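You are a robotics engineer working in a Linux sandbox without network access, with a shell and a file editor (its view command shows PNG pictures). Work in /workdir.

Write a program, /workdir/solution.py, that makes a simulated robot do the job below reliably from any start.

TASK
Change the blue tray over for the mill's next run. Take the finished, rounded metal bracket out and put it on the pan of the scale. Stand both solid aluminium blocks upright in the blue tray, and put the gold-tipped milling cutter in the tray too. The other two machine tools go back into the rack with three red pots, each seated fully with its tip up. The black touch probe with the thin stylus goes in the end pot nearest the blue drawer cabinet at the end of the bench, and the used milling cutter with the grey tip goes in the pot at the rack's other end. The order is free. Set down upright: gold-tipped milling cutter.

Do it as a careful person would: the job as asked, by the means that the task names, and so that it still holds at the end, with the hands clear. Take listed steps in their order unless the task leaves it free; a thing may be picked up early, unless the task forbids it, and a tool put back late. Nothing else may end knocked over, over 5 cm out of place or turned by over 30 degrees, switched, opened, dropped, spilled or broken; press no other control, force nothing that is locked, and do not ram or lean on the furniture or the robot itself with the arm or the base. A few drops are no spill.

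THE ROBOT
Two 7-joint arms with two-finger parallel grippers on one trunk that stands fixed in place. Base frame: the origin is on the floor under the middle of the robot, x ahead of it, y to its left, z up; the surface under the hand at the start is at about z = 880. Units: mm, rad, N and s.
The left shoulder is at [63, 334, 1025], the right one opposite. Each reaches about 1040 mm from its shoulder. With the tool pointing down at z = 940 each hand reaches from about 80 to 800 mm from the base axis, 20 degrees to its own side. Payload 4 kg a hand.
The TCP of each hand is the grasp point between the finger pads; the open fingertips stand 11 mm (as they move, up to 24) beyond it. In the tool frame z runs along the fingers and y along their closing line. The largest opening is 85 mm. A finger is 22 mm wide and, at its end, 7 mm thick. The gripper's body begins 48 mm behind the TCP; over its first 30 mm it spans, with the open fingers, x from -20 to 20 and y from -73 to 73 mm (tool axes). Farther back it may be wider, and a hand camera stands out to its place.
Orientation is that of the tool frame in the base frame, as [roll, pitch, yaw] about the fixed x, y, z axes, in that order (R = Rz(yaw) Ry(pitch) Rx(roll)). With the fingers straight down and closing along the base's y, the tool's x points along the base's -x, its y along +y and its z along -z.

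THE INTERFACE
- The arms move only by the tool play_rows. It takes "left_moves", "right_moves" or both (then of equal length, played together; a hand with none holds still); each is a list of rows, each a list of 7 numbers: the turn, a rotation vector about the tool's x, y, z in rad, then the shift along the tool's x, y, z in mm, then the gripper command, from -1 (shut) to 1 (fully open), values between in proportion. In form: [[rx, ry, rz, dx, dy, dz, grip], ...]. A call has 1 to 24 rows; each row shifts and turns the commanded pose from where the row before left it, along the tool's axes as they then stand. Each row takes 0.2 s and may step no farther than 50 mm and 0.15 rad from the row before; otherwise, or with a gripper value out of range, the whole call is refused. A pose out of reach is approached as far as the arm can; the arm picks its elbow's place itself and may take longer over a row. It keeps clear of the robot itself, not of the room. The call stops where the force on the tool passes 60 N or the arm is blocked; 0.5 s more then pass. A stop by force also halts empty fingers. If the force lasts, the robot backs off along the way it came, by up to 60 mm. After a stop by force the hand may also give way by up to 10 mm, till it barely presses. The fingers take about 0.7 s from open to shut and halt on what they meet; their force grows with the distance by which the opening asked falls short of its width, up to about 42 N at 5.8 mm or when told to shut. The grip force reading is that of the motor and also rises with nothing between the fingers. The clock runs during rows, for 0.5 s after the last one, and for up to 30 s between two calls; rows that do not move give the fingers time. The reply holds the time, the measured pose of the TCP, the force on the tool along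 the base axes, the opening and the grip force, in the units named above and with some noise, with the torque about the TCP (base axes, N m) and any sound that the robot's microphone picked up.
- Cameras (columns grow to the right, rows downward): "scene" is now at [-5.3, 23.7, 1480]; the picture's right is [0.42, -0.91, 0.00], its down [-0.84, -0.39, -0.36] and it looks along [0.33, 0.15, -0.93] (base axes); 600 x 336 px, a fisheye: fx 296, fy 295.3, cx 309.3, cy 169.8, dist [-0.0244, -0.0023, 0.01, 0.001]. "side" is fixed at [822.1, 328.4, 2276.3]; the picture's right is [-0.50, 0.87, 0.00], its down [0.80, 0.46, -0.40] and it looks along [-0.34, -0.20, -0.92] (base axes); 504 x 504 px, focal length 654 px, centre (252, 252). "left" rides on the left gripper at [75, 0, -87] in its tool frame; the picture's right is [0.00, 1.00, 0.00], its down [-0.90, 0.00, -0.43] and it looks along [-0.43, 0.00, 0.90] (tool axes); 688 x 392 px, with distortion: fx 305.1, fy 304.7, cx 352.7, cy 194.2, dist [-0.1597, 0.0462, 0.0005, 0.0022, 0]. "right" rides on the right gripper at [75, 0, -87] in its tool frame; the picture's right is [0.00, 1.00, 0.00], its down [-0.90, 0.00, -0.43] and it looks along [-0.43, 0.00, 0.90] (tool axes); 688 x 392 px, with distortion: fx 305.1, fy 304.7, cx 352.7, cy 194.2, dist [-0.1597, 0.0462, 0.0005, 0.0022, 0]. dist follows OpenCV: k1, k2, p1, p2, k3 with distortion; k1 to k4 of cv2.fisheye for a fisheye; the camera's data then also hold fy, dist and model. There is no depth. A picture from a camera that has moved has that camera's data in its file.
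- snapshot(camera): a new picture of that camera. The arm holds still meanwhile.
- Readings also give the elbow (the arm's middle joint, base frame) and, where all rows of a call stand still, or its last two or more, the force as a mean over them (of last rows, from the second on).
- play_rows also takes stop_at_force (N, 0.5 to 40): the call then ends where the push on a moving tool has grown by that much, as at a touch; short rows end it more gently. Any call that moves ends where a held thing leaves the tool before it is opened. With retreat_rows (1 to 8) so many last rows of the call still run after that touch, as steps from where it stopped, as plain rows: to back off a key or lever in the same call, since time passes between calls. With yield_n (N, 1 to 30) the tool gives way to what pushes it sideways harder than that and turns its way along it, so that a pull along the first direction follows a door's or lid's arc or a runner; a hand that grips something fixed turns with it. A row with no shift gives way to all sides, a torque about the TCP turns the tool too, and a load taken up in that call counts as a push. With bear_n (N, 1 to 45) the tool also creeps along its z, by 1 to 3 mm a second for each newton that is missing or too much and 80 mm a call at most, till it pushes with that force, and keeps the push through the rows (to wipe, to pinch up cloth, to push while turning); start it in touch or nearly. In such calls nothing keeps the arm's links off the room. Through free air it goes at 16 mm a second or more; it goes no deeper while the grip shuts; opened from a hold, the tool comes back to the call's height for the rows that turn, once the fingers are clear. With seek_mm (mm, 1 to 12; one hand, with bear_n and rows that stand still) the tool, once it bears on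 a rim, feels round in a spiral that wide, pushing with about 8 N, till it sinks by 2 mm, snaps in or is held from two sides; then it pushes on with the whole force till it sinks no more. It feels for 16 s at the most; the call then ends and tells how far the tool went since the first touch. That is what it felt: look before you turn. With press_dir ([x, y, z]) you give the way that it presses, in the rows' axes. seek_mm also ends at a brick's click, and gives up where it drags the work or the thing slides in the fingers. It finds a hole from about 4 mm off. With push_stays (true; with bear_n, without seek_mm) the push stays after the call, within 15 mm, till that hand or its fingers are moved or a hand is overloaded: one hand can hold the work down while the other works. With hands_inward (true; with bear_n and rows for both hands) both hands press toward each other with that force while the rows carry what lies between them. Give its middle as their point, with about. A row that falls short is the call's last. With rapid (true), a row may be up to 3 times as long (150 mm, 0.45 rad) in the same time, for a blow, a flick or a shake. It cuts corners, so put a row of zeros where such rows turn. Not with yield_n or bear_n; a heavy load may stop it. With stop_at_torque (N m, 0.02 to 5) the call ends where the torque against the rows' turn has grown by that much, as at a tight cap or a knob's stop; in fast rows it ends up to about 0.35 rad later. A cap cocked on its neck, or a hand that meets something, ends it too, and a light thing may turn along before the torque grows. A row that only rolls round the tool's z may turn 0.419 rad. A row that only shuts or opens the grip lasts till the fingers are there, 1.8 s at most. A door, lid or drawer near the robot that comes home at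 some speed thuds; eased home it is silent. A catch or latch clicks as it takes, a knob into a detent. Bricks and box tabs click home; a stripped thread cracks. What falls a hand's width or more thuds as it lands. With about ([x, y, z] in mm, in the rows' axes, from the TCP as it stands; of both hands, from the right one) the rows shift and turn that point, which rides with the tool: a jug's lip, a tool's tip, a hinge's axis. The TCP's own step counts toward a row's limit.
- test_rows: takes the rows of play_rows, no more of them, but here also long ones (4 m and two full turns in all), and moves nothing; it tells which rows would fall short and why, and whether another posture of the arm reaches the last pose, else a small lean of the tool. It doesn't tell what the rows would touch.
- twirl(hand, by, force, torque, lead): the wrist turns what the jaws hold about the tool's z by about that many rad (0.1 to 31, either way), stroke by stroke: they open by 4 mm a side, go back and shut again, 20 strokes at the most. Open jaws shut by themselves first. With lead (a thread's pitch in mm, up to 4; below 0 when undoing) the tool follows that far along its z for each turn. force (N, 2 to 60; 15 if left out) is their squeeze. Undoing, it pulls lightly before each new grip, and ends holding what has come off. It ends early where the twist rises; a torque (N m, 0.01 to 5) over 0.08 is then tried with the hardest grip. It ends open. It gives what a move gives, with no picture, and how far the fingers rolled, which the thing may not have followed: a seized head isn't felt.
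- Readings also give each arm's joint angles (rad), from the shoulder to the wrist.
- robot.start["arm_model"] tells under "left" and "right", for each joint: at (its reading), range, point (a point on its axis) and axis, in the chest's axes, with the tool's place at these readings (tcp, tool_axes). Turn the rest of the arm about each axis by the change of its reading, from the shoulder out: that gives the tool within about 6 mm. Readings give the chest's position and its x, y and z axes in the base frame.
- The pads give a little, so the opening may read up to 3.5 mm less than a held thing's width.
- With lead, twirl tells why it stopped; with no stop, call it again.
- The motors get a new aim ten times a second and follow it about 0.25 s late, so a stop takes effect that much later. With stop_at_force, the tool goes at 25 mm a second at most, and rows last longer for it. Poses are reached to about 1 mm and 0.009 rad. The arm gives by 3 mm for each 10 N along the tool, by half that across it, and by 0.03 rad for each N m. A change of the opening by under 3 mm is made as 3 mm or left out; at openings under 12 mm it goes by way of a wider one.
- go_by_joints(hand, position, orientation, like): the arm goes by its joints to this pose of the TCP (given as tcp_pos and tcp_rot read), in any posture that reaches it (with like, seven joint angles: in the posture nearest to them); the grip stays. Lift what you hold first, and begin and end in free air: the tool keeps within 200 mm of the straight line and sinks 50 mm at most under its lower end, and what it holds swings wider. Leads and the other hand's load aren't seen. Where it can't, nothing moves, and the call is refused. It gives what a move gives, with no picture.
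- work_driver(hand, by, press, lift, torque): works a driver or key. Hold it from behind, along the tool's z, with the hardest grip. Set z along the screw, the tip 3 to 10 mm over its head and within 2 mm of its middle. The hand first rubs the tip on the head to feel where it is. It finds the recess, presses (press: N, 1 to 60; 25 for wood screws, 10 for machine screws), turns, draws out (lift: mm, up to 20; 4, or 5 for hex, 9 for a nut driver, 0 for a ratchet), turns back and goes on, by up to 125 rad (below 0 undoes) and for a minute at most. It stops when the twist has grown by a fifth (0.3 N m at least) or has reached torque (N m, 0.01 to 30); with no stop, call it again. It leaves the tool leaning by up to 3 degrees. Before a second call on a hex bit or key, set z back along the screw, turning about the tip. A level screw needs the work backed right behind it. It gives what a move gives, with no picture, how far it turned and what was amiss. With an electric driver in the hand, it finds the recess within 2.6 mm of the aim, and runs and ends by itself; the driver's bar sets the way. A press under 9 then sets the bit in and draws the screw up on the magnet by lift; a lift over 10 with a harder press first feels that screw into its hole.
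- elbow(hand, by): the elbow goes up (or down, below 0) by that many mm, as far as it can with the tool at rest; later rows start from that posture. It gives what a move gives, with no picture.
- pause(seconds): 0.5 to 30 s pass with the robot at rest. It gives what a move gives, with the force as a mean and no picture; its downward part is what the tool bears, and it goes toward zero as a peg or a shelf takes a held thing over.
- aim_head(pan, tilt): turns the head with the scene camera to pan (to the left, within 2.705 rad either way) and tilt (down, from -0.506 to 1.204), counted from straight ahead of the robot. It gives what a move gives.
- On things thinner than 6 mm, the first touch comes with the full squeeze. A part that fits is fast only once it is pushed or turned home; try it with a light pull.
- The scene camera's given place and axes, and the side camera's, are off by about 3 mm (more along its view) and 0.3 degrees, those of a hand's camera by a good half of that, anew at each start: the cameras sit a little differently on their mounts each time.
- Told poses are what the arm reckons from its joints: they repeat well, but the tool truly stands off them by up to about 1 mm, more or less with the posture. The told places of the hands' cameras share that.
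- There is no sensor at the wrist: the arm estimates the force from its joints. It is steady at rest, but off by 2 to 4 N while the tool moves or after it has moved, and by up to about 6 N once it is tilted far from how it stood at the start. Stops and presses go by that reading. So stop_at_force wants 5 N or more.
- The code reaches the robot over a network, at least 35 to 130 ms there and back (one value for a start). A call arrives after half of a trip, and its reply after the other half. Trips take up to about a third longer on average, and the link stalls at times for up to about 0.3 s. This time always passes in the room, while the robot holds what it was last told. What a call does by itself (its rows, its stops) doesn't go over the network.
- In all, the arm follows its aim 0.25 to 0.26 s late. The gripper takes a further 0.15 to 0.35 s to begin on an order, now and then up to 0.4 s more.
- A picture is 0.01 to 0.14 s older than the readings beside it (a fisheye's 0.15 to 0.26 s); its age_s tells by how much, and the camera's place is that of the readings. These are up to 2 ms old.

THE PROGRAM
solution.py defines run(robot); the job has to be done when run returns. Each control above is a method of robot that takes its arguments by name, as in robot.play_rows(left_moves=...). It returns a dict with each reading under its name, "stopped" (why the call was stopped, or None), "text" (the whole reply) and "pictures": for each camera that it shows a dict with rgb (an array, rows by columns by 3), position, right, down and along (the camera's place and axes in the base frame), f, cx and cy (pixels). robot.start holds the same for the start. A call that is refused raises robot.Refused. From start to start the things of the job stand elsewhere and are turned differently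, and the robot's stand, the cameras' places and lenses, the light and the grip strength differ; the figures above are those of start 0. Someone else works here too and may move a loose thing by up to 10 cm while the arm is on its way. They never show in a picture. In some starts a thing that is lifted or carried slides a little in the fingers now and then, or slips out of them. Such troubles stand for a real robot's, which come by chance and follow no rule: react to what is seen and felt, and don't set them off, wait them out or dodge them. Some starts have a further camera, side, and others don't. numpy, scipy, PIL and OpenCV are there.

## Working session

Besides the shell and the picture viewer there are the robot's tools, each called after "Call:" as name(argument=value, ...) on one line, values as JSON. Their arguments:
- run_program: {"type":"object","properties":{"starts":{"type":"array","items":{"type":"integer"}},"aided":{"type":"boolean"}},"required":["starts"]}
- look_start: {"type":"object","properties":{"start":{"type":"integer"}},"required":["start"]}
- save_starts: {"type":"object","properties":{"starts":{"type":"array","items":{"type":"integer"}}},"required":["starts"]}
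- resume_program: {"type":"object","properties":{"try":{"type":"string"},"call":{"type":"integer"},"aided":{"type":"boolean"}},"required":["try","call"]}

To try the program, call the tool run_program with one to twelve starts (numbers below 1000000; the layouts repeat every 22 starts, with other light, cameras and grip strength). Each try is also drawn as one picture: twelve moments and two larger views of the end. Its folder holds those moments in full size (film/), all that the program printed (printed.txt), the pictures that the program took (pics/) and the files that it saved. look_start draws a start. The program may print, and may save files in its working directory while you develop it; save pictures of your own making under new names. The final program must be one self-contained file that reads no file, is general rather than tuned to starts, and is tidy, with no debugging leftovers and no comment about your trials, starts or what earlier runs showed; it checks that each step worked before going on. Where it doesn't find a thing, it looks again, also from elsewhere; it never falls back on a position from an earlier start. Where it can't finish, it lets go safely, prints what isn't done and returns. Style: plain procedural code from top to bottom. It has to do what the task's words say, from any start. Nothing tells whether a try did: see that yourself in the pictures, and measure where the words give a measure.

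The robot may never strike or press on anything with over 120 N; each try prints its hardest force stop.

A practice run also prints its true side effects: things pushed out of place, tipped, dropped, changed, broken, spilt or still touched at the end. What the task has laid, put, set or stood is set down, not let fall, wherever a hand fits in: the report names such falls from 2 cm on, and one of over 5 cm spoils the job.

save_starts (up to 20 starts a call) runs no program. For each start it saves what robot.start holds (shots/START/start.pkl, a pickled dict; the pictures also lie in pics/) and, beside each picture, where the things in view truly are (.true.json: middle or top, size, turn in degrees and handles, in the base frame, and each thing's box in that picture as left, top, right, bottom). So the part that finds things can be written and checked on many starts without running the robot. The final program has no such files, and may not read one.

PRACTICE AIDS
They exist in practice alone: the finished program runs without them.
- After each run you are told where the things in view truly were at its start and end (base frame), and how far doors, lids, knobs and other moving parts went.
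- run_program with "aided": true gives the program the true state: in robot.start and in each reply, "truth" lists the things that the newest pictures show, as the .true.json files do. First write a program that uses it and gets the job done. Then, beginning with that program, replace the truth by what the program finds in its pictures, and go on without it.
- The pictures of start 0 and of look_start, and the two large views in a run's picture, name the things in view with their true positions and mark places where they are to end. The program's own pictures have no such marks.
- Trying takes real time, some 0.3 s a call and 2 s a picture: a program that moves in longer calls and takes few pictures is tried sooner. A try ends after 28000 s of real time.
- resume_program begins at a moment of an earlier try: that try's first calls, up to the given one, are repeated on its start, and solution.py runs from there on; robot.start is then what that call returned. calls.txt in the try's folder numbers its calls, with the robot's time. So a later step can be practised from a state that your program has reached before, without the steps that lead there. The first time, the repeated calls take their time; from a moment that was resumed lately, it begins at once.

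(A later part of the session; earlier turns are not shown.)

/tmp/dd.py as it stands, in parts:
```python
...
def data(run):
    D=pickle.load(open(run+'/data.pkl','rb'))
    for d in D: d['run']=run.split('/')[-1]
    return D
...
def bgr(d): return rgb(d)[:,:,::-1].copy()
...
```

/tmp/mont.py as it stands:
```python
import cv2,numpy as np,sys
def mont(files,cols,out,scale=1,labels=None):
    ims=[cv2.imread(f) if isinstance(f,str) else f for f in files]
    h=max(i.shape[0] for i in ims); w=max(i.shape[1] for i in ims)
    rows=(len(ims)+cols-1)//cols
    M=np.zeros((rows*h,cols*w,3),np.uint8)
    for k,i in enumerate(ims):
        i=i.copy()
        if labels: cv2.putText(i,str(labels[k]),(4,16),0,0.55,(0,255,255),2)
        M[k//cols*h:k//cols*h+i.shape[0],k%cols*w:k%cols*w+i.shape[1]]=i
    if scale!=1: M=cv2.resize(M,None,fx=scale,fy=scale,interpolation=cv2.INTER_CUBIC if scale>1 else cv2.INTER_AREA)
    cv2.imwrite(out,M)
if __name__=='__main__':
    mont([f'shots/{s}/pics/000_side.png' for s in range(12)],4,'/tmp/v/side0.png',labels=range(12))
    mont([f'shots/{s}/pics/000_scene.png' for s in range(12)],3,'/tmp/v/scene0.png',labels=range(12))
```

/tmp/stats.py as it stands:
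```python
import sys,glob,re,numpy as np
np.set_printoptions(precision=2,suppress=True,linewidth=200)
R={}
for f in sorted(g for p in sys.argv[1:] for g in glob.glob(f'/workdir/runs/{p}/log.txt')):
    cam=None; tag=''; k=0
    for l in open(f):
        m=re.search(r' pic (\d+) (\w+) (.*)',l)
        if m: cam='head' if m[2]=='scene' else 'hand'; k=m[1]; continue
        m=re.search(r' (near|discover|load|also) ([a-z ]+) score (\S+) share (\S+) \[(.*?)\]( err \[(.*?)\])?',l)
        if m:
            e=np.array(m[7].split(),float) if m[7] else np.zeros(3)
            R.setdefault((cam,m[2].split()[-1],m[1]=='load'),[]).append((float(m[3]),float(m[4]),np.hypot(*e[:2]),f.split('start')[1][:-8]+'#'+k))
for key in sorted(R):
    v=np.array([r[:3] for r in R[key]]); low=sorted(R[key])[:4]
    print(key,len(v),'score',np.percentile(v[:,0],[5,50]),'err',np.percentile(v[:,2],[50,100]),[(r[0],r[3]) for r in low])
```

Call:
run_program(starts=[200,201,202,203,204,205,206,207,208,209,210,211], aided=true)

```text
start 200: the program ran to its end; ended at 511 s after 217 calls; force stops 0; side effects: none; picture: runs/014_start200/film.png
truly, at the start (base frame, mm): milled bracket middle [570.0, -148.0, 932.0], turned 90.0 degrees; parts scale pan top [580.0, 382.0, 985.0], turned 90.0 degrees; aluminium block middle [418.0, 55.0, 930.0], turned 3.0 degrees; parts tray top [570.0, -148.0, 884.0], turned 92.0 degrees; aluminium block middle [563.0, 125.0, 930.0], turned 64.0 degrees; used milling cutter middle [745.0, -133.0, 951.0], turned 123.0 degrees; right tool rack pot top [340.0, -80.0, 892.0], turned 90.0 degrees; touch probe middle [703.0, 94.0, 958.0], turned -50.0 degrees; left tool rack pot top [340.0, -320.0, 892.0], turned 90.0 degrees; gold-tipped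 milling cutter middle [340.0, -200.0, 964.0], turned 90.0 degrees; parts tray middle [570.0, -148.0, 910.0], turned 92.0 degrees; oil brush middle [380.0, -550.0, 979.0], turned 90.0 degrees; parts scale middle [600.0, 382.0, 1090.0], turned 90.0 degrees
truly, at the end (base frame, mm): milled bracket middle [606.0, 325.0, 1033.0], turned -121.0 degrees; parts scale pan top [580.0, 382.0, 985.0], turned 90.0 degrees; aluminium block middle [577.0, -246.0, 934.0], turned 1.0 degrees; aluminium block middle [568.0, -51.0, 934.0], turned 2.0 degrees; used milling cutter middle [340.0, -81.0, 964.0], turned 64.0 degrees; right tool rack pot top [340.0, -80.0, 892.0], turned 90.0 degrees; touch probe middle [340.0, -320.0, 971.0], turned -20.0 degrees; left tool rack pot top [340.0, -320.0, 892.0], turned 90.0 degrees; gold-tipped milling cutter middle [528.0, -149.0, 955.0], turned 91.0 degrees; oil brush middle [380.0, -550.0, 979.0], turned 90.0 degrees; brush pot middle [380.0, -550.0, 935.0], turned 90.0 degrees; measuring jug middle [400.0, -750.0, 952.0], turned 110.0 degrees
truly, parts that move: height gauge slider slides from 0 (shut) to 160 (open) mm: 2.3 at the start, 2.3 to 2.3 on the way, 2.3 at the end; parts scale tare button slides from 0 (shut) to 2 (open) mm: -0 at the start, -0 to -0 on the way, -0 at the end
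50    !! closer look tray
98    !! closer look second block
The tray is changed over.
sim 510 s, real 745 s, 39 pictures brl fir sel usr prr gol

start 201: the program ran to its end; ended at 601 s after 266 calls; force stops 0; side effects: none; picture: runs/014_start201/film.png
truly, at the start (base frame, mm): milled bracket middle [470.0, 2.0, 932.0], turned 90.0 degrees; parts scale pan top [480.0, 532.0, 985.0], turned 90.0 degrees; aluminium block middle [289.0, 268.0, 930.0], turned -32.0 degrees; parts tray top [470.0, 2.0, 884.0], turned 92.0 degrees; aluminium block middle [446.0, 236.0, 930.0], turned 94.0 degrees; used milling cutter middle [694.0, 55.0, 951.0], turned -5.0 degrees; right tool rack pot top [240.0, 20.0, 892.0], turned 90.0 degrees; touch probe middle [550.0, 254.0, 958.0], turned -143.0 degrees; left tool rack pot top [240.0, -220.0, 892.0], turned 90.0 degrees; gold-tipped milling cutter middle [240.0, -100.0, 964.0], turned 90.0 degrees; parts tray middle [470.0, 2.0, 910.0], turned 92.0 degrees; parts scale middle [500.0, 532.0, 1090.0], turned 90.0 degrees
truly, at the end (base frame, mm): milled bracket middle [485.0, 534.0, 1033.0], turned 89.0 degrees; parts scale pan top [480.0, 532.0, 985.0], turned 90.0 degrees; aluminium block middle [473.0, -97.0, 934.0], turned -178.0 degrees; parts tray top [470.0, 2.0, 884.0], turned 92.0 degrees; aluminium block middle [467.0, 101.0, 934.0], turned 2.0 degrees; used milling cutter middle [241.0, 19.0, 964.0], turned -8.0 degrees; right tool rack pot top [240.0, 20.0, 892.0], turned 90.0 degrees; touch probe middle [241.0, -220.0, 971.0], turned 97.0 degrees; left tool rack pot top [240.0, -220.0, 892.0], turned 90.0 degrees; gold-tipped milling cutter middle [510.0, 5.0, 955.0],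 turned 61.0 degrees; measuring jug middle [300.0, -650.0, 952.0], turned 110.0 degrees; oil brush middle [280.0, -450.0, 979.0], turned 90.0 degrees; lid middle [310.0, -860.0, 1063.0], turned 90.0 degrees; brush pot middle [280.0, -450.0, 935.0], turned 90.0 degrees; coolant concentrate bottle middle [310.0, -860.0, 974.0], turned 90.0 degrees
truly, parts that move: height gauge slider slides from 0 (shut) to 160 (open) mm: 2.3 at the start, 2.3 to 2.3 on the way, 2.3 at the end; parts scale tare button slides from 0 (shut) to 2 (open) mm: -0 at the start, -0 to -0 on the way, -0 at the end
50    !! closer look tray
123    !! stop move stopped in row 6 (left hand): the held thing left the tool; the commanded pose is now the measured one
123    !! lost bracket [472.25   3.16 951.8   -1.58  -0.     0.  ]
The tray is changed over.
sim 601 s, real 844 s, 48 pictures brl brl fil fil sel sel usl prl gor

start 202: the program ran to its end; ended at 816 s after 319 calls; force stops 0; side effects: none; picture: runs/014_start202/film.png
truly, at the start (base frame, mm): milled bracket middle [660.0, -150.0, 932.0], turned 90.0 degrees; parts scale pan top [670.0, 380.0, 985.0], turned 90.0 degrees; aluminium block middle [418.0, 216.0, 930.0], turned 137.0 degrees; parts tray top [660.0, -150.0, 884.0], turned 92.0 degrees; aluminium block middle [567.0, 76.0, 930.0], turned -19.0 degrees; used milling cutter middle [826.0, -80.0, 951.0], turned 43.0 degrees; right tool rack pot top [390.0, -30.0, 892.0], turned 90.0 degrees; touch probe middle [716.0, 137.0, 958.0], turned 82.0 degrees; left tool rack pot top [390.0, -270.0, 892.0], turned 90.0 degrees; gold-tipped milling cutter middle [390.0, -150.0, 964.0], turned 90.0 degrees; oil brush middle [430.0, -500.0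, 979.0], turned 90.0 degrees; brush pot middle [430.0, -500.0, 935.0], turned 90.0 degrees; measuring jug middle [450.0, -700.0, 952.0], turned 110.0 degrees; parts scale middle [690.0, 380.0, 1090.0], turned 90.0 degrees; lid middle [460.0, -910.0, 1063.0], turned 90.0 degrees; oil dish middle [600.0, -480.0, 898.0], turned 90.0 degrees
truly, at the end (base frame, mm): milled bracket middle [678.0, 323.0, 1033.0], turned -120.0 degrees; parts scale pan top [670.0, 380.0, 985.0], turned 90.0 degrees; aluminium block middle [665.0, -248.0, 934.0], turned -178.0 degrees; parts tray top [660.0, -150.0, 884.0], turned 92.0 degrees; aluminium block middle [655.0, -53.0, 934.0], turned 2.0 degrees; used milling cutter middle [391.0, -30.0, 964.0], turned -17.0 degrees; right tool rack pot top [390.0, -30.0, 892.0], turned 90.0 degrees; touch probe middle [392.0, -270.0, 971.0], turned -8.0 degrees; left tool rack pot top [390.0, -270.0, 892.0], turned 90.0 degrees; gold-tipped milling cutter middle [621.0, -149.0, 955.0], turned 93.0 degrees; oil brush middle [430.0, -500.0, 979.0], turned 90.0 degrees
truly, parts that move: parts scale tare button slides from 0 (shut) to 2 (open) mm: -0 at the start, -0 to -0 on the way, -0 at the end; height gauge slider slides from 0 (shut) to 160 (open) mm: 2.3 at the start, 2.3 to 2.3 on the way, 2.3 at the end
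47    !! closer look tray
94    !! missing ['first block', 'second block', 'bracket']
128    !! missing ['first block', 'second block']
244    !! closer look second block
794    !! closer look gold
The tray is changed over.
sim 816 s, real 1213 s, 53 pictures usr prr brl sel fil fir sel ser gol

start 203: the program ran to its end; ended at 510 s after 210 calls; force stops 0; side effects: none; picture: runs/014_start203/film.png
truly, at the start (base frame, mm): milled bracket middle [572.0, -100.0, 932.0], turned 90.0 degrees; parts scale pan top [582.0, 430.0, 985.0], turned 90.0 degrees; aluminium block middle [239.0, 239.0, 930.0], turned 120.0 degrees; parts tray top [572.0, -100.0, 884.0], turned 92.0 degrees; aluminium block middle [372.0, 53.0, 930.0], turned -76.0 degrees; used milling cutter middle [737.0, 4.0, 951.0], turned -99.0 degrees; right tool rack pot top [240.0, 20.0, 892.0], turned 90.0 degrees; touch probe middle [637.0, 146.0, 958.0], turned -170.0 degrees; left tool rack pot top [240.0, -220.0, 892.0], turned 90.0 degrees; gold-tipped milling cutter middle [240.0, -100.0, 964.0], turned 90.0 degrees; oil brush middle [280.0, -450.0, 979.0], turned 90.0 degrees; brush pot middle [280.0, -450.0, 935.0], turned 90.0 degrees; oil dish middle [450.0, -430.0, 898.0], turned 90.0 degrees; measuring jug middle [300.0, -650.0, 952.0], turned 110.0 degrees; parts tray middle [572.0, -100.0, 910.0], turned 92.0 degrees; parts scale middle [602.0, 430.0, 1090.0], turned 90.0 degrees
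truly, at the end (base frame, mm): milled bracket middle [580.0, 427.0, 1033.0], turned -91.0 degrees; parts scale pan top [582.0, 430.0, 985.0], turned 90.0 degrees; aluminium block middle [571.0, 0.0, 934.0], turned 1.0 degrees; parts tray top [572.0, -100.0, 884.0], turned 92.0 degrees; aluminium block middle [575.0, -195.0, 934.0], turned -178.0 degrees; used milling cutter middle [241.0, 20.0, 964.0], turned -160.0 degrees; right tool rack pot top [240.0, 20.0, 892.0], turned 90.0 degrees; touch probe middle [239.0, -220.0, 971.0], turned -50.0 degrees; left tool rack pot top [240.0, -220.0, 892.0], turned 90.0 degrees; gold-tipped milling cutter middle [572.0, -101.0, 955.0], turned 92.0 degrees; measuring jug middle [300.0, -650.0, 952.0], turned 110.0 degrees; oil brush middle [280.0, -450.0, 979.0], turned 90.0 degrees; lid middle [310.0, -860.0, 1063.0], turned 90.0 degrees; brush pot middle [280.0, -450.0, 935.0], turned 90.0 degrees; coolant concentrate bottle middle [310.0, -860.0, 974.0], turned 90.0 degrees
truly, parts that move: height gauge slider slides from 0 (shut) to 160 (open) mm: 2.3 at the start, 2.3 to 2.3 on the way, 2.3 at the end; parts scale tare button slides from 0 (shut) to 2 (open) mm: -0 at the start, -0 to -0 on the way, -0 at the end
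49    !! closer look tray
420    !! closer look bracket
The tray is changed over.
sim 510 s, real 773 s, 39 pictures brl fir sel usl prr gor

start 204: the program ran to its end; ended at 496 s after 221 calls; force stops 0; side effects: none; picture: runs/014_start204/film.png
truly, at the start (base frame, mm): milled bracket middle [470.0, -113.0, 932.0], turned 90.0 degrees; parts scale pan top [480.0, 417.0, 985.0], turned 90.0 degrees; aluminium block middle [279.0, 76.0, 930.0], turned 90.0 degrees; parts tray top [470.0, -113.0, 884.0], turned 92.0 degrees; aluminium block middle [468.0, 117.0, 930.0], turned 0.0 degrees; used milling cutter middle [642.0, -17.0, 951.0], turned -171.0 degrees; right tool rack pot top [240.0, -80.0, 892.0], turned 90.0 degrees; touch probe middle [616.0, 122.0, 958.0], turned -11.0 degrees; left tool rack pot top [240.0, -320.0, 892.0], turned 90.0 degrees; gold-tipped milling cutter middle [240.0, -200.0, 964.0], turned 90.0 degrees; parts tray middle [470.0, -113.0, 910.0], turned 92.0 degrees; parts scale middle [500.0, 417.0, 1090.0], turned 90.0 degrees; oil brush middle [280.0, -550.0, 979.0], turned 90.0 degrees
truly, at the end (base frame, mm): milled bracket middle [484.0, 416.0, 1033.0], turned 88.0 degrees; parts scale pan top [480.0, 417.0, 985.0], turned 90.0 degrees; aluminium block middle [476.0, -210.0, 934.0], turned 1.0 degrees; parts tray top [470.0, -113.0, 884.0], turned 92.0 degrees; aluminium block middle [464.0, -17.0, 934.0], turned 2.0 degrees; used milling cutter middle [240.0, -81.0, 964.0], turned -172.0 degrees; right tool rack pot top [240.0, -80.0, 892.0], turned 90.0 degrees; touch probe middle [240.0, -320.0, 971.0], turned 19.0 degrees; left tool rack pot top [240.0, -320.0, 892.0], turned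 90.0 degrees; gold-tipped milling cutter middle [470.0, -112.0, 955.0], turned 92.0 degrees; oil brush middle [280.0, -550.0, 979.0], turned 90.0 degrees; brush pot middle [280.0, -550.0, 935.0], turned 90.0 degrees; measuring jug middle [300.0, -750.0, 952.0], turned 110.0 degrees; lid middle [310.0, -960.0, 1063.0], turned 90.0 degrees
truly, parts that move: height gauge slider slides from 0 (shut) to 160 (open) mm: 2.3 at the start, 2.3 to 2.3 on the way, 2.3 at the end; parts scale tare button slides from 0 (shut) to 2 (open) mm: -0 at the start, -0 to -0 on the way, -0 at the end
50    !! closer look tray
The tray is changed over.
sim 496 s, real 766 s, 41 pictures brl fir sel fir usl prr gor

start 205: the program ran to its end; ended at 530 s after 235 calls; force stops 0; side effects: none; picture: runs/014_start205/film.png
truly, at the start (base frame, mm): milled bracket middle [520.0, 26.0, 932.0], turned 90.0 degrees; parts scale pan top [530.0, 556.0, 985.0], turned 90.0 degrees; aluminium block middle [319.0, 251.0, 930.0], turned 136.0 degrees; parts tray top [520.0, 26.0, 884.0], turned 92.0 degrees; aluminium block middle [503.0, 271.0, 930.0], turned -97.0 degrees; used milling cutter middle [740.0, 33.0, 951.0], turned 71.0 degrees; right tool rack pot top [290.0, 70.0, 892.0], turned 90.0 degrees; touch probe middle [608.0, 324.0, 958.0], turned 89.0 degrees; left tool rack pot top [290.0, -170.0, 892.0], turned 90.0 degrees; gold-tipped milling cutter middle [290.0, -50.0, 964.0], turned 90.0 degrees; parts tray middle [520.0, 26.0, 910.0], turned 92.0 degrees; oil brush middle [330.0, -400.0, 979.0], turned 90.0 degrees; brush pot middle [330.0, -400.0, 935.0], turned 90.0 degrees; oil dish middle [500.0, -380.0, 898.0], turned 90.0 degrees
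truly, at the end (base frame, mm): milled bracket middle [505.0, 499.0, 1033.0], turned 118.0 degrees; parts scale pan top [530.0, 556.0, 985.0], turned 90.0 degrees; aluminium block middle [524.0, -68.0, 934.0], turned 1.0 degrees; parts tray top [520.0, 26.0, 884.0], turned 92.0 degrees; aluminium block middle [519.0, 125.0, 934.0], turned -178.0 degrees; used milling cutter middle [290.0, 70.0, 964.0], turned 12.0 degrees; right tool rack pot top [290.0, 70.0, 892.0], turned 90.0 degrees; touch probe middle [290.0, -169.0, 971.0], turned -31.0 degrees; left tool rack pot top [290.0, -170.0, 892.0], turned 90.0 degrees; gold-tipped milling cutter middle [561.0, 31.0, 955.0], turned 152.0 degrees; lid middle [360.0, -810.0, 1063.0], turned 90.0 degrees; measuring jug middle [350.0, -600.0, 952.0], turned 110.0 degrees; oil brush middle [330.0, -400.0, 979.0], turned 90.0 degrees; brush pot middle [330.0, -400.0, 935.0], turned 90.0 degrees; coolant concentrate bottle middle [360.0, -810.0, 974.0], turned 90.0 degrees
truly, parts that move: spray bottle trigger turns from 0 (shut) to 20 (open) degrees: -0 at the start, -0 to -0 on the way, -0 at the end; height gauge slider slides from 0 (shut) to 160 (open) mm: 2.3 at the start, 2.3 to 2.3 on the way, 2.3 at the end; parts scale tare button slides from 0 (shut) to 2 (open) mm: -0 at the start, -0 to -0 on the way, -0 at the end
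52    !! closer look tray
100    !! closer look probe
The tray is changed over.
sim 530 s, real 777 s, 42 pictures brl fil fil sel usl prl gol

start 206: the program ran to its end; ended at 484 s after 201 calls; force stops 0; side effects: none; picture: runs/014_start206/film.png
truly, at the start (base frame, mm): milled bracket middle [470.0, -141.0, 932.0], turned 90.0 degrees; parts scale pan top [480.0, 389.0, 985.0], turned 90.0 degrees; aluminium block middle [245.0, 97.0, 930.0], turned -131.0 degrees; parts tray top [470.0, -141.0, 884.0], turned 92.0 degrees; aluminium block middle [365.0, 145.0, 930.0], turned 90.0 degrees; used milling cutter middle [718.0, -130.0, 951.0], turned -179.0 degrees; right tool rack pot top [240.0, -80.0, 892.0], turned 90.0 degrees; touch probe middle [534.0, 86.0, 958.0], turned 178.0 degrees; left tool rack pot top [240.0, -320.0, 892.0], turned 90.0 degrees; gold-tipped milling cutter middle [240.0, -200.0, 964.0], turned 90.0 degrees; parts tray middle [470.0, -141.0, 910.0], turned 92.0 degrees; parts scale middle [500.0, 389.0, 1090.0], turned 90.0 degrees; oil brush middle [280.0, -550.0, 979.0], turned 90.0 degrees
truly, at the end (base frame, mm): milled bracket middle [483.0, 388.0, 1033.0], turned 89.0 degrees; parts scale pan top [480.0, 389.0, 985.0], turned 90.0 degrees; aluminium block middle [474.0, -239.0, 934.0], turned -177.0 degrees; parts tray top [470.0, -141.0, 884.0], turned 92.0 degrees; aluminium block middle [467.0, -48.0, 934.0], turned -178.0 degrees; used milling cutter middle [242.0, -81.0, 964.0], turned -60.0 degrees; right tool rack pot top [240.0, -80.0, 892.0], turned 90.0 degrees; touch probe middle [240.0, -319.0, 971.0], turned 178.0 degrees; left tool rack pot top [240.0, -320.0, 892.0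], turned 90.0 degrees; gold-tipped milling cutter middle [428.0, -143.0, 955.0], turned -28.0 degrees; oil brush middle [280.0, -550.0, 979.0], turned 90.0 degrees; brush pot middle [280.0, -550.0, 935.0], turned 90.0 degrees; measuring jug middle [300.0, -750.0, 952.0], turned 110.0 degrees; lid middle [310.0, -960.0, 1063.0], turned 90.0 degrees
truly, parts that move: height gauge slider slides from 0 (shut) to 160 (open) mm: 2.3 at the start, 2.3 to 2.3 on the way, 2.3 at the end; parts scale tare button slides from 0 (shut) to 2 (open) mm: -0 at the start, -0 to -0 on the way, -0 at the end
50    !! closer look tray
The tray is changed over.
sim 484 s, real 703 s, 38 pictures brl ser fil usr prr gor

start 207: the program ran to its end; ended at 547 s after 230 calls; force stops 0; side effects: none; picture: runs/014_start207/film.png
truly, at the start (base frame, mm): milled bracket middle [513.0, -200.0, 932.0], turned 90.0 degrees; parts scale pan top [523.0, 330.0, 985.0], turned 90.0 degrees; aluminium block middle [244.0, 156.0, 930.0], turned 43.0 degrees; parts tray top [513.0, -200.0, 884.0], turned 92.0 degrees; aluminium block middle [440.0, 94.0, 930.0], turned 168.0 degrees; used milling cutter middle [670.0, -74.0, 951.0], turned 3.0 degrees; right tool rack pot top [240.0, -80.0, 892.0], turned 90.0 degrees; touch probe middle [599.0, 100.0, 958.0], turned -119.0 degrees; left tool rack pot top [240.0, -320.0, 892.0], turned 90.0 degrees; gold-tipped milling cutter middle [240.0, -200.0, 964.0], turned 90.0 degrees; parts scale middle [543.0, 330.0, 1090.0], turned 90.0 degrees; parts tray middle [513.0, -200.0, 910.0], turned 92.0 degrees; oil brush middle [280.0, -550.0, 979.0], turned 90.0 degrees
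truly, at the end (base frame, mm): milled bracket middle [523.0, 330.0, 1033.0], turned -92.0 degrees; parts scale pan top [523.0, 330.0, 985.0], turned 90.0 degrees; aluminium block middle [516.0, -298.0, 934.0], turned 1.0 degrees; parts tray top [513.0, -200.0, 884.0], turned 92.0 degrees; aluminium block middle [515.0, -104.0, 934.0], turned -179.0 degrees; used milling cutter middle [240.0, -81.0, 964.0], turned -28.0 degrees; right tool rack pot top [240.0, -80.0, 892.0], turned 90.0 degrees; touch probe middle [240.0, -319.0, 971.0], turned -89.0 degrees; left tool rack pot top [240.0, -320.0, 892.0], turned 90.0 degrees; gold-tipped milling cutter middle [556.0, -201.0, 955.0], turned 32.0 degrees; oil brush middle [280.0, -550.0, 979.0], turned 90.0 degrees; brush pot middle [280.0, -550.0, 935.0], turned 90.0 degrees; measuring jug middle [300.0, -750.0, 952.0], turned 110.0 degrees; lid middle [310.0, -960.0, 1063.0], turned 90.0 degrees
truly, parts that move: height gauge slider slides from 0 (shut) to 160 (open) mm: 2.3 at the start, 2.3 to 2.3 on the way, 2.3 at the end; parts scale tare button slides from 0 (shut) to 2 (open) mm: -0 at the start, -0 to -0 on the way, -0 at the end
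54    !! closer look tray
The tray is changed over.
sim 547 s, real 814 s, 42 pictures brl ser usl prr fil fir gor

start 208: the program ran to its end; ended at 780 s after 333 calls; force stops 0; side effects: none; picture: runs/014_start208/film.png
truly, at the start (base frame, mm): milled bracket middle [544.0, -150.0, 932.0], turned 90.0 degrees; parts scale pan top [554.0, 380.0, 985.0], turned 90.0 degrees; aluminium block middle [329.0, 115.0, 930.0], turned 90.0 degrees; parts tray top [545.0, -150.0, 884.0], turned 92.0 degrees; aluminium block middle [563.0, 116.0, 930.0], turned -83.0 degrees; used milling cutter middle [855.0, -1.0, 951.0], turned -45.0 degrees; right tool rack pot top [390.0, -30.0, 892.0], turned 90.0 degrees; touch probe middle [691.0, 139.0, 958.0], turned -21.0 degrees; left tool rack pot top [390.0, -270.0, 892.0], turned 90.0 degrees; gold-tipped milling cutter middle [390.0, -150.0, 964.0], turned 90.0 degrees; parts tray middle [545.0, -150.0, 910.0], turned 92.0 degrees; parts scale middle [574.0, 380.0, 1090.0], turned 90.0 degrees; oil brush middle [430.0, -500.0, 979.0], turned 90.0 degrees; brush pot middle [430.0, -500.0, 935.0], turned 90.0 degrees
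truly, at the end (base frame, mm): milled bracket middle [558.0, 375.0, 1033.0], turned -91.0 degrees; parts scale pan top [554.0, 380.0, 985.0], turned 90.0 degrees; aluminium block middle [545.0, -245.0, 934.0], turned 1.0 degrees; parts tray top [545.0, -150.0, 884.0], turned 92.0 degrees; aluminium block middle [527.0, -52.0, 934.0], turned -179.0 degrees; used milling cutter middle [390.0, -29.0, 964.0], turned -105.0 degrees; right tool rack pot top [390.0, -30.0, 892.0], turned 90.0 degrees; touch probe middle [390.0, -269.0, 971.0], turned 9.0 degrees; left tool rack pot top [390.0, -270.0, 892.0], turned 90.0 degrees; gold-tipped milling cutter middle [547.0, -155.0, 955.0], turned 92.0 degrees; oil brush middle [430.0, -500.0, 979.0], turned 90.0 degrees
truly, parts that move: height gauge slider slides from 0 (shut) to 160 (open) mm: 2.3 at the start, 2.3 to 2.3 on the way, 2.3 at the end; parts scale tare button slides from 0 (shut) to 2 (open) mm: -0 at the start, -0 to -0 on the way, -0 at the end
51    !! closer look tray
254    !! closer look bracket
339    !! closer look second block
360    !! closer look bracket
449    !! closer look tray
473    !! closer look bracket
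578    !! closer look bracket
750    !! closer look bracket
The tray is changed over.
sim 780 s, real 1000 s, 56 pictures brl fir fir sel sel usr prr gol

start 209: the program ran to its end; ended at 611 s after 250 calls; force stops 0; side effects: none; picture: runs/014_start209/film.png
truly, at the start (base frame, mm): milled bracket middle [470.0, -118.0, 932.0], turned 90.0 degrees; parts scale pan top [480.0, 412.0, 985.0], turned 90.0 degrees; aluminium block middle [234.0, 305.0, 930.0], turned 99.0 degrees; parts tray top [470.0, -118.0, 884.0], turned 92.0 degrees; aluminium block middle [449.0, 167.0, 930.0], turned 81.0 degrees; used milling cutter middle [740.0, -66.0, 951.0], turned 77.0 degrees; right tool rack pot top [240.0, -30.0, 892.0], turned 90.0 degrees; touch probe middle [682.0, 155.0, 958.0], turned 69.0 degrees; left tool rack pot top [240.0, -270.0, 892.0], turned 90.0 degrees; gold-tipped milling cutter middle [240.0, -150.0, 964.0], turned 90.0 degrees; parts tray middle [470.0, -118.0, 910.0], turned 92.0 degrees; parts scale middle [500.0, 412.0, 1090.0], turned 90.0 degrees; oil brush middle [280.0, -500.0, 979.0], turned 90.0 degrees; brush pot middle [280.0, -500.0, 935.0], turned 90.0 degrees
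truly, at the end (base frame, mm): milled bracket middle [475.0, 407.0, 1033.0], turned 90.0 degrees; parts scale pan top [480.0, 412.0, 985.0], turned 90.0 degrees; aluminium block middle [475.0, -218.0, 934.0], turned 2.0 degrees; parts tray top [470.0, -118.0, 884.0], turned 92.0 degrees; aluminium block middle [467.0, -19.0, 934.0], turned 2.0 degrees; used milling cutter middle [239.0, -29.0, 964.0], turned 77.0 degrees; right tool rack pot top [240.0, -30.0, 892.0], turned 90.0 degrees; touch probe middle [239.0, -271.0, 971.0], turned -112.0 degrees; left tool rack pot top [240.0, -270.0, 892.0], turned 90.0 degrees; gold-tipped milling cutter middle [510.0, -115.0, 955.0], turned 122.0 degrees; oil brush middle [280.0, -500.0, 979.0], turned 90.0 degrees; measuring jug middle [300.0, -700.0, 952.0], turned 110.0 degrees; brush pot middle [280.0, -500.0, 935.0], turned 90.0 degrees; lid middle [310.0, -910.0, 1063.0], turned 90.0 degrees
truly, parts that move: height gauge slider slides from 0 (shut) to 160 (open) mm: 2.3 at the start, 2.3 to 2.3 on the way, 2.3 at the end; parts scale tare button slides from 0 (shut) to 2 (open) mm: -0 at the start, -0 to -0 on the way, -0 at the end
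52    !! closer look tray
128    !! stop move stopped in row 6 (left hand): the held thing left the tool; the commanded pose is now the measured one
128    !! lost bracket [ 469.8  -119.15  953.38   -1.58   -0.      0.  ]
460    !! stop move stopped in row 7 (left hand): the held thing left the tool; the commanded pose is now the measured one
460    !! lost probe [ 237.82 -270.91  955.57   -2.63   -0.      0.  ]
461    !! lost probe [ 238.06 -271.69  955.47   -2.62   -0.01    0.01]
519    !! stop move stopped in row 8 (right hand): the held thing left the tool; the commanded pose is now the measured one
519    !! lost gold [ 240.61 -151.77  968.69    3.14    0.01   -0.  ]
The tray is changed over.
sim 611 s, real 869 s, 46 pictures brl brl fir sel usr prl gor gol

start 210: the program ran to its end; ended at 558 s after 224 calls; force stops 0; side effects: none; picture: runs/014_start210/film.png
truly, at the start (base frame, mm): milled bracket middle [507.0, -100.0, 932.0], turned 90.0 degrees; parts scale pan top [517.0, 430.0, 985.0], turned 90.0 degrees; aluminium block middle [329.0, -21.0, 930.0], turned -88.0 degrees; parts tray top [507.0, -100.0, 884.0], turned 92.0 degrees; aluminium block middle [317.0, 166.0, 930.0], turned 133.0 degrees; used milling cutter middle [727.0, -6.0, 951.0], turned -27.0 degrees; right tool rack pot top [240.0, 20.0, 892.0], turned 90.0 degrees; touch probe middle [660.0, 124.0, 958.0], turned 46.0 degrees; left tool rack pot top [240.0, -220.0, 892.0], turned 90.0 degrees; gold-tipped milling cutter middle [240.0, -100.0, 964.0], turned 90.0 degrees; parts tray middle [507.0, -100.0, 910.0], turned 92.0 degrees; parts scale middle [537.0, 430.0, 1090.0], turned 90.0 degrees; oil brush middle [280.0, -450.0, 979.0], turned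 90.0 degrees; brush pot middle [280.0, -450.0, 935.0], turned 90.0 degrees
truly, at the end (base frame, mm): milled bracket middle [517.0, 421.0, 1033.0], turned 87.0 degrees; parts scale pan top [517.0, 430.0, 985.0], turned 90.0 degrees; aluminium block middle [504.0, -2.0, 934.0], turned 1.0 degrees; aluminium block middle [511.0, -196.0, 934.0], turned 2.0 degrees; used milling cutter middle [240.0, 20.0, 964.0], turned -82.0 degrees; right tool rack pot top [240.0, 20.0, 892.0], turned 90.0 degrees; touch probe middle [241.0, -220.0, 971.0], turned 166.0 degrees; left tool rack pot top [240.0, -220.0, 892.0], turned 90.0 degrees; gold-tipped milling cutter middle [470.0, -101.0, 955.0], turned 92.0 degrees; measuring jug middle [300.0, -650.0, 952.0], turned 110.0 degrees; oil brush middle [280.0, -450.0, 979.0], turned 90.0 degrees; lid middle [310.0, -860.0, 1063.0], turned 90.0 degrees; brush pot middle [280.0, -450.0, 935.0], turned 90.0 degrees; coolant concentrate bottle middle [310.0, -860.0, 974.0], turned 90.0 degrees
truly, parts that move: parts scale tare button slides from 0 (shut) to 2 (open) mm: -0 at the start, -0 to -0 on the way, -0 at the end
52    !! closer look tray
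154    !! closer look tray
535    !! closer look tray
The tray is changed over.
sim 558 s, real 836 s, 42 pictures brl fir sel usl prr gol

start 211: the program ran to its end; ended at 478 s after 206 calls; force stops 0; side effects: none; picture: runs/014_start211/film.png
truly, at the start (base frame, mm): milled bracket middle [574.0, -250.0, 932.0], turned 90.0 degrees; parts scale pan top [584.0, 280.0, 985.0], turned 90.0 degrees; aluminium block middle [336.0, 109.0, 930.0], turned -56.0 degrees; parts tray top [574.0, -250.0, 884.0], turned 92.0 degrees; aluminium block middle [544.0, -7.0, 930.0], turned -145.0 degrees; used milling cutter middle [764.0, -119.0, 951.0], turned -105.0 degrees; right tool rack pot top [290.0, -130.0, 892.0], turned 90.0 degrees; touch probe middle [744.0, 53.0, 958.0], turned 124.0 degrees; left tool rack pot top [290.0, -370.0, 892.0], turned 90.0 degrees; gold-tipped milling cutter middle [290.0, -250.0, 964.0], turned 90.0 degrees; parts scale middle [604.0, 280.0, 1090.0], turned 90.0 degrees; parts tray middle [574.0, -250.0, 910.0], turned 92.0 degrees
truly, at the end (base frame, mm): milled bracket middle [607.0, 229.0, 1033.0], turned -121.0 degrees; parts scale pan top [584.0, 280.0, 985.0], turned 90.0 degrees; aluminium block middle [578.0, -346.0, 934.0], turned 2.0 degrees; parts tray top [574.0, -250.0, 884.0], turned 92.0 degrees; aluminium block middle [571.0, -153.0, 934.0], turned -177.0 degrees; used milling cutter middle [291.0, -130.0, 964.0], turned -165.0 degrees; right tool rack pot top [290.0, -130.0, 892.0], turned 90.0 degrees; touch probe middle [292.0, -369.0, 971.0], turned 124.0 degrees; left tool rack pot top [290.0, -370.0, 892.0], turned 90.0 degrees; gold-tipped milling cutter middle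 [574.0, -248.0, 955.0], turned 92.0 degrees; oil brush middle [330.0, -600.0, 979.0], turned 90.0 degrees; brush pot middle [330.0, -600.0, 935.0], turned 90.0 degrees; measuring jug middle [350.0, -800.0, 952.0], turned 110.0 degrees
truly, parts that move: height gauge slider slides from 0 (shut) to 160 (open) mm: 2.3 at the start, 2.3 to 2.3 on the way, 2.3 at the end; parts scale tare button slides from 0 (shut) to 2 (open) mm: -0 at the start, -0 to -0 on the way, -0 at the end
52    !! closer look tray
The tray is changed over.
sim 478 s, real 732 s, 38 pictures brr fir ser usr prr gor
```

```bash
cd /workdir; python3 /tmp/stats.py '014_*' | cut -c1-190; grep -E "discover|!!|==|first" runs/014_start202/log.txt | head -32 | cut -c1-140; echo; grep -E "bracket|!!|==| tray" runs/014_start208/log.txt | sed -n 8,40p | cut -c1-140
```

```text
('hand', 'block', False) 109 score [0.31 0.57] err [  1.89 245.4 ] [(0.06, '204#11'), (0.12, '205#12'), (0.2, '202#26'), (0.21, '201#14')]
('hand', 'bracket', False) 49 score [0.43 0.57] err [ 2.17 48.56] [(0.3, '201#7'), (0.41, '202#6'), (0.43, '201#11'), (0.43, '203#32')]
('hand', 'gold', False) 40 score [0.43 0.6 ] err [1.62 5.08] [(0.39, '202#50'), (0.42, '210#39'), (0.43, '202#46'), (0.44, '208#53')]
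('hand', 'gold', True) 12 score [0.39 0.63] err [1.56 5.46] [(0.39, '203#36'), (0.39, '211#35'), (0.41, '204#38'), (0.6, '205#39')]
('hand', 'probe', False) 37 score [0.45 0.51] err [1.52 4.07] [(0.44, '201#38'), (0.44, '202#17'), (0.45, '206#28'), (0.45, '205#6')]
('hand', 'probe', True) 12 score [0.42 0.51] err [1.42 3.26] [(0.4, '200#30'), (0.43, '202#18'), (0.44, '211#29'), (0.49, '209#33')]
('hand', 'rack', False) 24 score [0.56 0.63] err [1.49 2.52] [(0.54, '209#24'), (0.56, '210#23'), (0.57, '200#27'), (0.58, '202#15')]
('hand', 'tray', False) 67 score [0.59 0.72] err [1.92 5.36] [(0.5, '208#32'), (0.54, '210#39'), (0.58, '200#14'), (0.59, '206#6')]
('hand', 'used', False) 36 score [0.51 0.6 ] err [1.57 4.  ] [(0.49, '210#24'), (0.51, '203#22'), (0.51, '210#25'), (0.52, '202#10')]
('hand', 'used', True) 12 score [0.53 0.59] err [1.5  2.48] [(0.52, '200#24'), (0.53, '201#33'), (0.55, '206#23'), (0.57, '210#26')]
('head', 'block', False) 195 score [0.47 0.68] err [ 4.22 55.75] [(0.12, '201#15'), (0.39, '201#24'), (0.42, '202#13'), (0.42, '202#13')]
('head', 'bracket', False) 97 score [0.41 0.49] err [ 5.86 36.23] [(0.32, '202#20'), (0.32, '202#4'), (0.34, '202#13'), (0.41, '201#29')]
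('head', 'gold', False) 98 score [0.49 0.57] err [3.8  9.12] [(0.29, '202#51'), (0.29, '202#51'), (0.44, '211#37'), (0.48, '203#19')]
('head', 'probe', False) 97 score [0.47 0.5 ] err [ 5.15 10.96] [(0.43, '205#4'), (0.45, '205#10'), (0.45, '205#18'), (0.45, '205#13')]
('head', 'rack', False) 98 score [0.46 0.61] err [3.73 8.95] [(0.3, '210#34'), (0.34, '210#34'), (0.42, '201#41'), (0.43, '203#31')]
('head', 'scale', False) 109 score [0.51 0.55] err [ 5.46 10.65] [(0.5, '202#51'), (0.51, '202#24'), (0.51, '202#40'), (0.51, '202#45')]
('head', 'tray', False) 134 score [0.49 0.66] err [ 4.65 12.57] [(0.31, '208#33'), (0.35, '208#51'), (0.38, '208#33'), (0.4, '208#48')]
('head', 'used', False) 97 score [0.49 0.59] err [ 4.84 13.99] [(0.48, '208#4'), (0.48, '208#18'), (0.48, '208#26'), (0.48, '208#9')]
1      first scale score 0.49 share 0.57 [675.36 388.48 880.    -0.     0.     0.  ] err [5.36 8.48 0.  ]
43      discover scale score 0.51 share 1.00 [676.48 375.52 880.    -0.     0.     0.  ] err [ 6.48 -4.48  0.  ]
47      discover tray score 0.72 share 1.00 [ 666.24 -152.48  880.     -1.54    0.      0.  ] err [ 6.24 -2.48  0.  ]
47      discover rack score 0.59 share 1.00 [ 393.44 -151.68  880.      1.57    0.      0.  ] err [ 3.44 -1.68  0.  ]
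47      discover gold score 0.57 share 1.00 [ 393.84 -152.72  893.      0.      0.      0.  ] err [ 3.84 -2.72  0.  ]
47      discover probe score 0.51 share 1.00 [726.6  136.72 880.     0.     0.     0.  ] err [10.6  -0.28  0.  ]
47      discover first block score 0.48 share 1.00 [424.36 216.82 880.    -0.76   0.     0.  ] err [6.36 0.82 0.  ]
47      discover second block score 0.48 share 1.00 [424.36 216.82 880.    -0.76   0.     0.  ] err [6.36 0.82 0.  ]
47      discover used score 0.57 share 1.00 [837.84 -83.12 880.     0.     0.     0.  ] err [11.84 -3.12  0.  ]
47      discover bracket score 0.32 share 1.00 [ 662.72 -149.2   884.     -1.49    0.      0.  ] err [2.72 0.8  0.  ]
47    !! closer look tray
94    !! missing ['first block', 'second block', 'bracket']
98      discover first block score 0.37 share 1.00 [ 645.34 -156.56  884.     -1.52    0.      0.  ] err [  78.34 -232.56    4.  ]
98      discover second block score 0.37 share 1.00 [ 645.34 -156.56  884.     -1.52    0.      0.  ] err [  78.34 -232.56    4.  ]
98      discover bracket score 0.41 share 1.00 [ 658.18 -147.16  884.     -1.56    0.      0.  ] err [-1.82  2.84  0.  ]
128    !! missing ['first block', 'second block']
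138      discover first block score 0.67 share 1.00 [415.39 218.5  880.    -0.74   0.     0.  ] err [-2.61  2.5   0.  ]
138      discover second block score 0.58 share 1.00 [565.54  79.9  880.    -0.33   0.     0.  ] err [-1.46  3.9   0.  ]
167 == used right lean 0.78 [615.86 -57.4  393.88 -31.68 972.   893.    -1.05   3.88] merit 9
244      near first block score 0.48 share 1.00 [424.59 216.8  880.    -0.76   0.     0.  ] err [6.59 0.8  0.  ]
244      far first block score 0.48 share 1.00 [424.59 216.8  880.    -0.76   0.     0.  ] err [6.59 0.8  0.  ]
244      discover second block score 0.42 share 1.00 [574.4   74.99 880.    -0.34   0.     0.  ] err [ 7.4  -1.01  0.  ]
244    !! closer look second block
268 == probe right lean 0.78 [ 559.    -65.41  391.4  -267.53 1020.    893.     -1.56    5.85] merit 2
335      near first block score 0.48 share 1.00 [424.59 216.8  880.    -0.76   0.     0.  ] err [6.59 0.8  0.  ]
335      far first block score 0.48 share 1.00 [424.59 217.1  880.    -0.76   0.     0.  ] err [6.59 1.1  0.  ]
335 == bracket left lean 0.78 [ 667.27   86.68  676.37  320.52 1017.    985.      2.61    9.33] merit -10
420      near first block score 0.48 share 1.00 [424.29 217.1  880.    -0.75   0.     0.  ] err [6.29 1.1  0.  ]
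420      far first block score 0.48 share 1.00 [424.29 217.1  880.    -0.75   0.     0.  ] err [6.29 1.1  0.  ]
420 == second block left lean 0.26 [553.5   86.81 539.86  96.44 972.   880.     1.12   3.98] merit -5
475      near first block score 0.46 share 1.00 [424.59 216.8  880.    -0.75   0.     0.  ] err [6.59 0.8  0.  ]
475      far first block score 0.46 share 1.00 [424.59 216.8  880.    -0.76   0.     0.  ] err [6.59 0.8  0.  ]

107   pic 6 left look_closely bracket
107      also tray score 0.62 share 0.73 [ 546.03 -148.78  880.     -1.54    0.      0.  ] err [1.03 1.22 0.  ]
107      near bracket score 0.63 share 1.00 [ 546.82 -145.3   884.     -1.55    0.      0.  ] err [2.82 4.7  0.  ]
107      far bracket score 0.63 share 1.00 [ 546.82 -145.3   884.     -1.55    0.      0.  ] err [2.82 4.7  0.  ]
116   pic 7 left look_closely bracket
116      near bracket score 0.50 share 0.86 [ 546.66 -142.78  884.     -1.56    0.      0.  ] err [2.66 7.22 0.  ]
140   pic 8 left look_closely bracket
140      near bracket score 0.63 share 1.00 [553.76 373.53 985.     1.55   0.     0.  ] err [-4.24 -1.47  0.  ]
140      far bracket score 0.63 share 1.00 [553.76 373.53 985.     1.55   0.     0.  ] err [-4.24 -1.47  0.  ]
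153      near tray score 0.64 share 0.88 [ 537.07 -155.82  880.     -1.55    0.      0.  ] err [-7.93 -5.82  0.  ]
153      near bracket score 0.50 share 0.83 [557.44 369.21 985.     1.55   0.     0.  ] err [-0.56 -5.79  0.  ]
153 == first block right lean 0.0 [ 439.69  -67.67  549.05 -245.74 1067.    884.     -1.54    6.98] merit 9
193      near tray score 0.64 share 0.88 [ 537.07 -155.82  880.     -1.55    0.      0.  ] err [-7.93 -5.82  0.  ]
193      near bracket score 0.49 share 0.81 [557.44 369.37 985.     1.55   0.     0.  ] err [-0.56 -5.63  0.  ]
193 == first block right lean 0.68 [ 444.2   -20.42  549.05 -245.74 1020.    884.     -1.54    5.81] merit 2
227      near tray score 0.60 share 0.76 [ 537.55 -155.82  880.     -1.55    0.      0.  ] err [-7.45 -5.82  0.  ]
242      also tray score 0.76 share 0.80 [ 545.7  -150.35  880.     -1.54    0.      0.  ] err [ 0.7  -0.35  0.  ]
254      near tray score 0.51 share 0.76 [ 537.22 -156.11  880.     -1.55    0.      0.  ] err [-7.78 -6.11  0.  ]
254      far tray score 0.51 share 0.76 [ 537.22 -156.11  880.     -1.55    0.      0.  ] err [-7.78 -6.11  0.  ]
254      near bracket score 0.41 share 1.00 [533.28 349.53 985.     1.88   0.     0.  ] err [-24.72 -25.47   0.  ]
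254    !! closer look bracket
268   pic 19 left look_closely bracket
268      near bracket score 0.46 share 1.00 [520.34 352.33 985.     1.98   0.     0.  ] err [-37.66 -22.67   0.  ]
268      far bracket score 0.56 share 1.00 [553.27 377.36 985.     1.6    0.     0.  ] err [-4.73  2.36  0.  ]
283 == second block left lean 0.26 [552.77  28.8  542.71 -53.4  972.   884.     1.47   4.51] merit 6
339      near tray score 0.51 share 0.76 [ 537.38 -156.11  880.     -1.55    0.      0.  ] err [-7.62 -6.11  0.  ]
339      far tray score 0.51 share 0.76 [ 537.22 -156.11  880.     -1.55    0.      0.  ] err [-7.78 -6.11  0.  ]
339      near bracket score 0.41 share 1.00 [533.27 348.88 985.     1.89   0.     0.  ] err [-24.73 -26.12   0.  ]
339    !! closer look second block
349      also tray score 0.72 share 0.77 [ 543.46 -146.88  880.     -1.54    0.      0.  ] err [-1.54  3.12  0.  ]
360    !! closer look bracket
372   pic 28 left look_closely bracket
372      near bracket score 0.46 share 1.00 [520.72 343.89 985.     1.99   0.     0.  ] err [-37.28 -31.11   0.  ]
```

```bash
cd /tmp; cat > /tmp/l3.py <<'E'
import sys; sys.path.insert(0,'/tmp')
from dd import *
ims=[]
for a in sys.argv[1:]:
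    r,i=a.split('#'); d=data(sorted(glob.glob(f'/workdir/runs/*_start{r}'))[-1])[int(i)]
    im=bgr(d); im=cv2.resize(im,(800,456),interpolation=cv2.INTER_CUBIC); cv2.putText(im,a+' '+d['tag'],(5,20),0,.6,(0,255,255),2); ims.append(im)
if len(ims)%2: ims.append(ims[0]*0)
cv2.imwrite('/tmp/v/a.png',np.vstack([np.hstack(ims[i:i+2]) for i in range(0,len(ims),2)]))
E
python3 /tmp/l3.py 202#4 208#18 208#19 202#51
```

```text
(no output)
```

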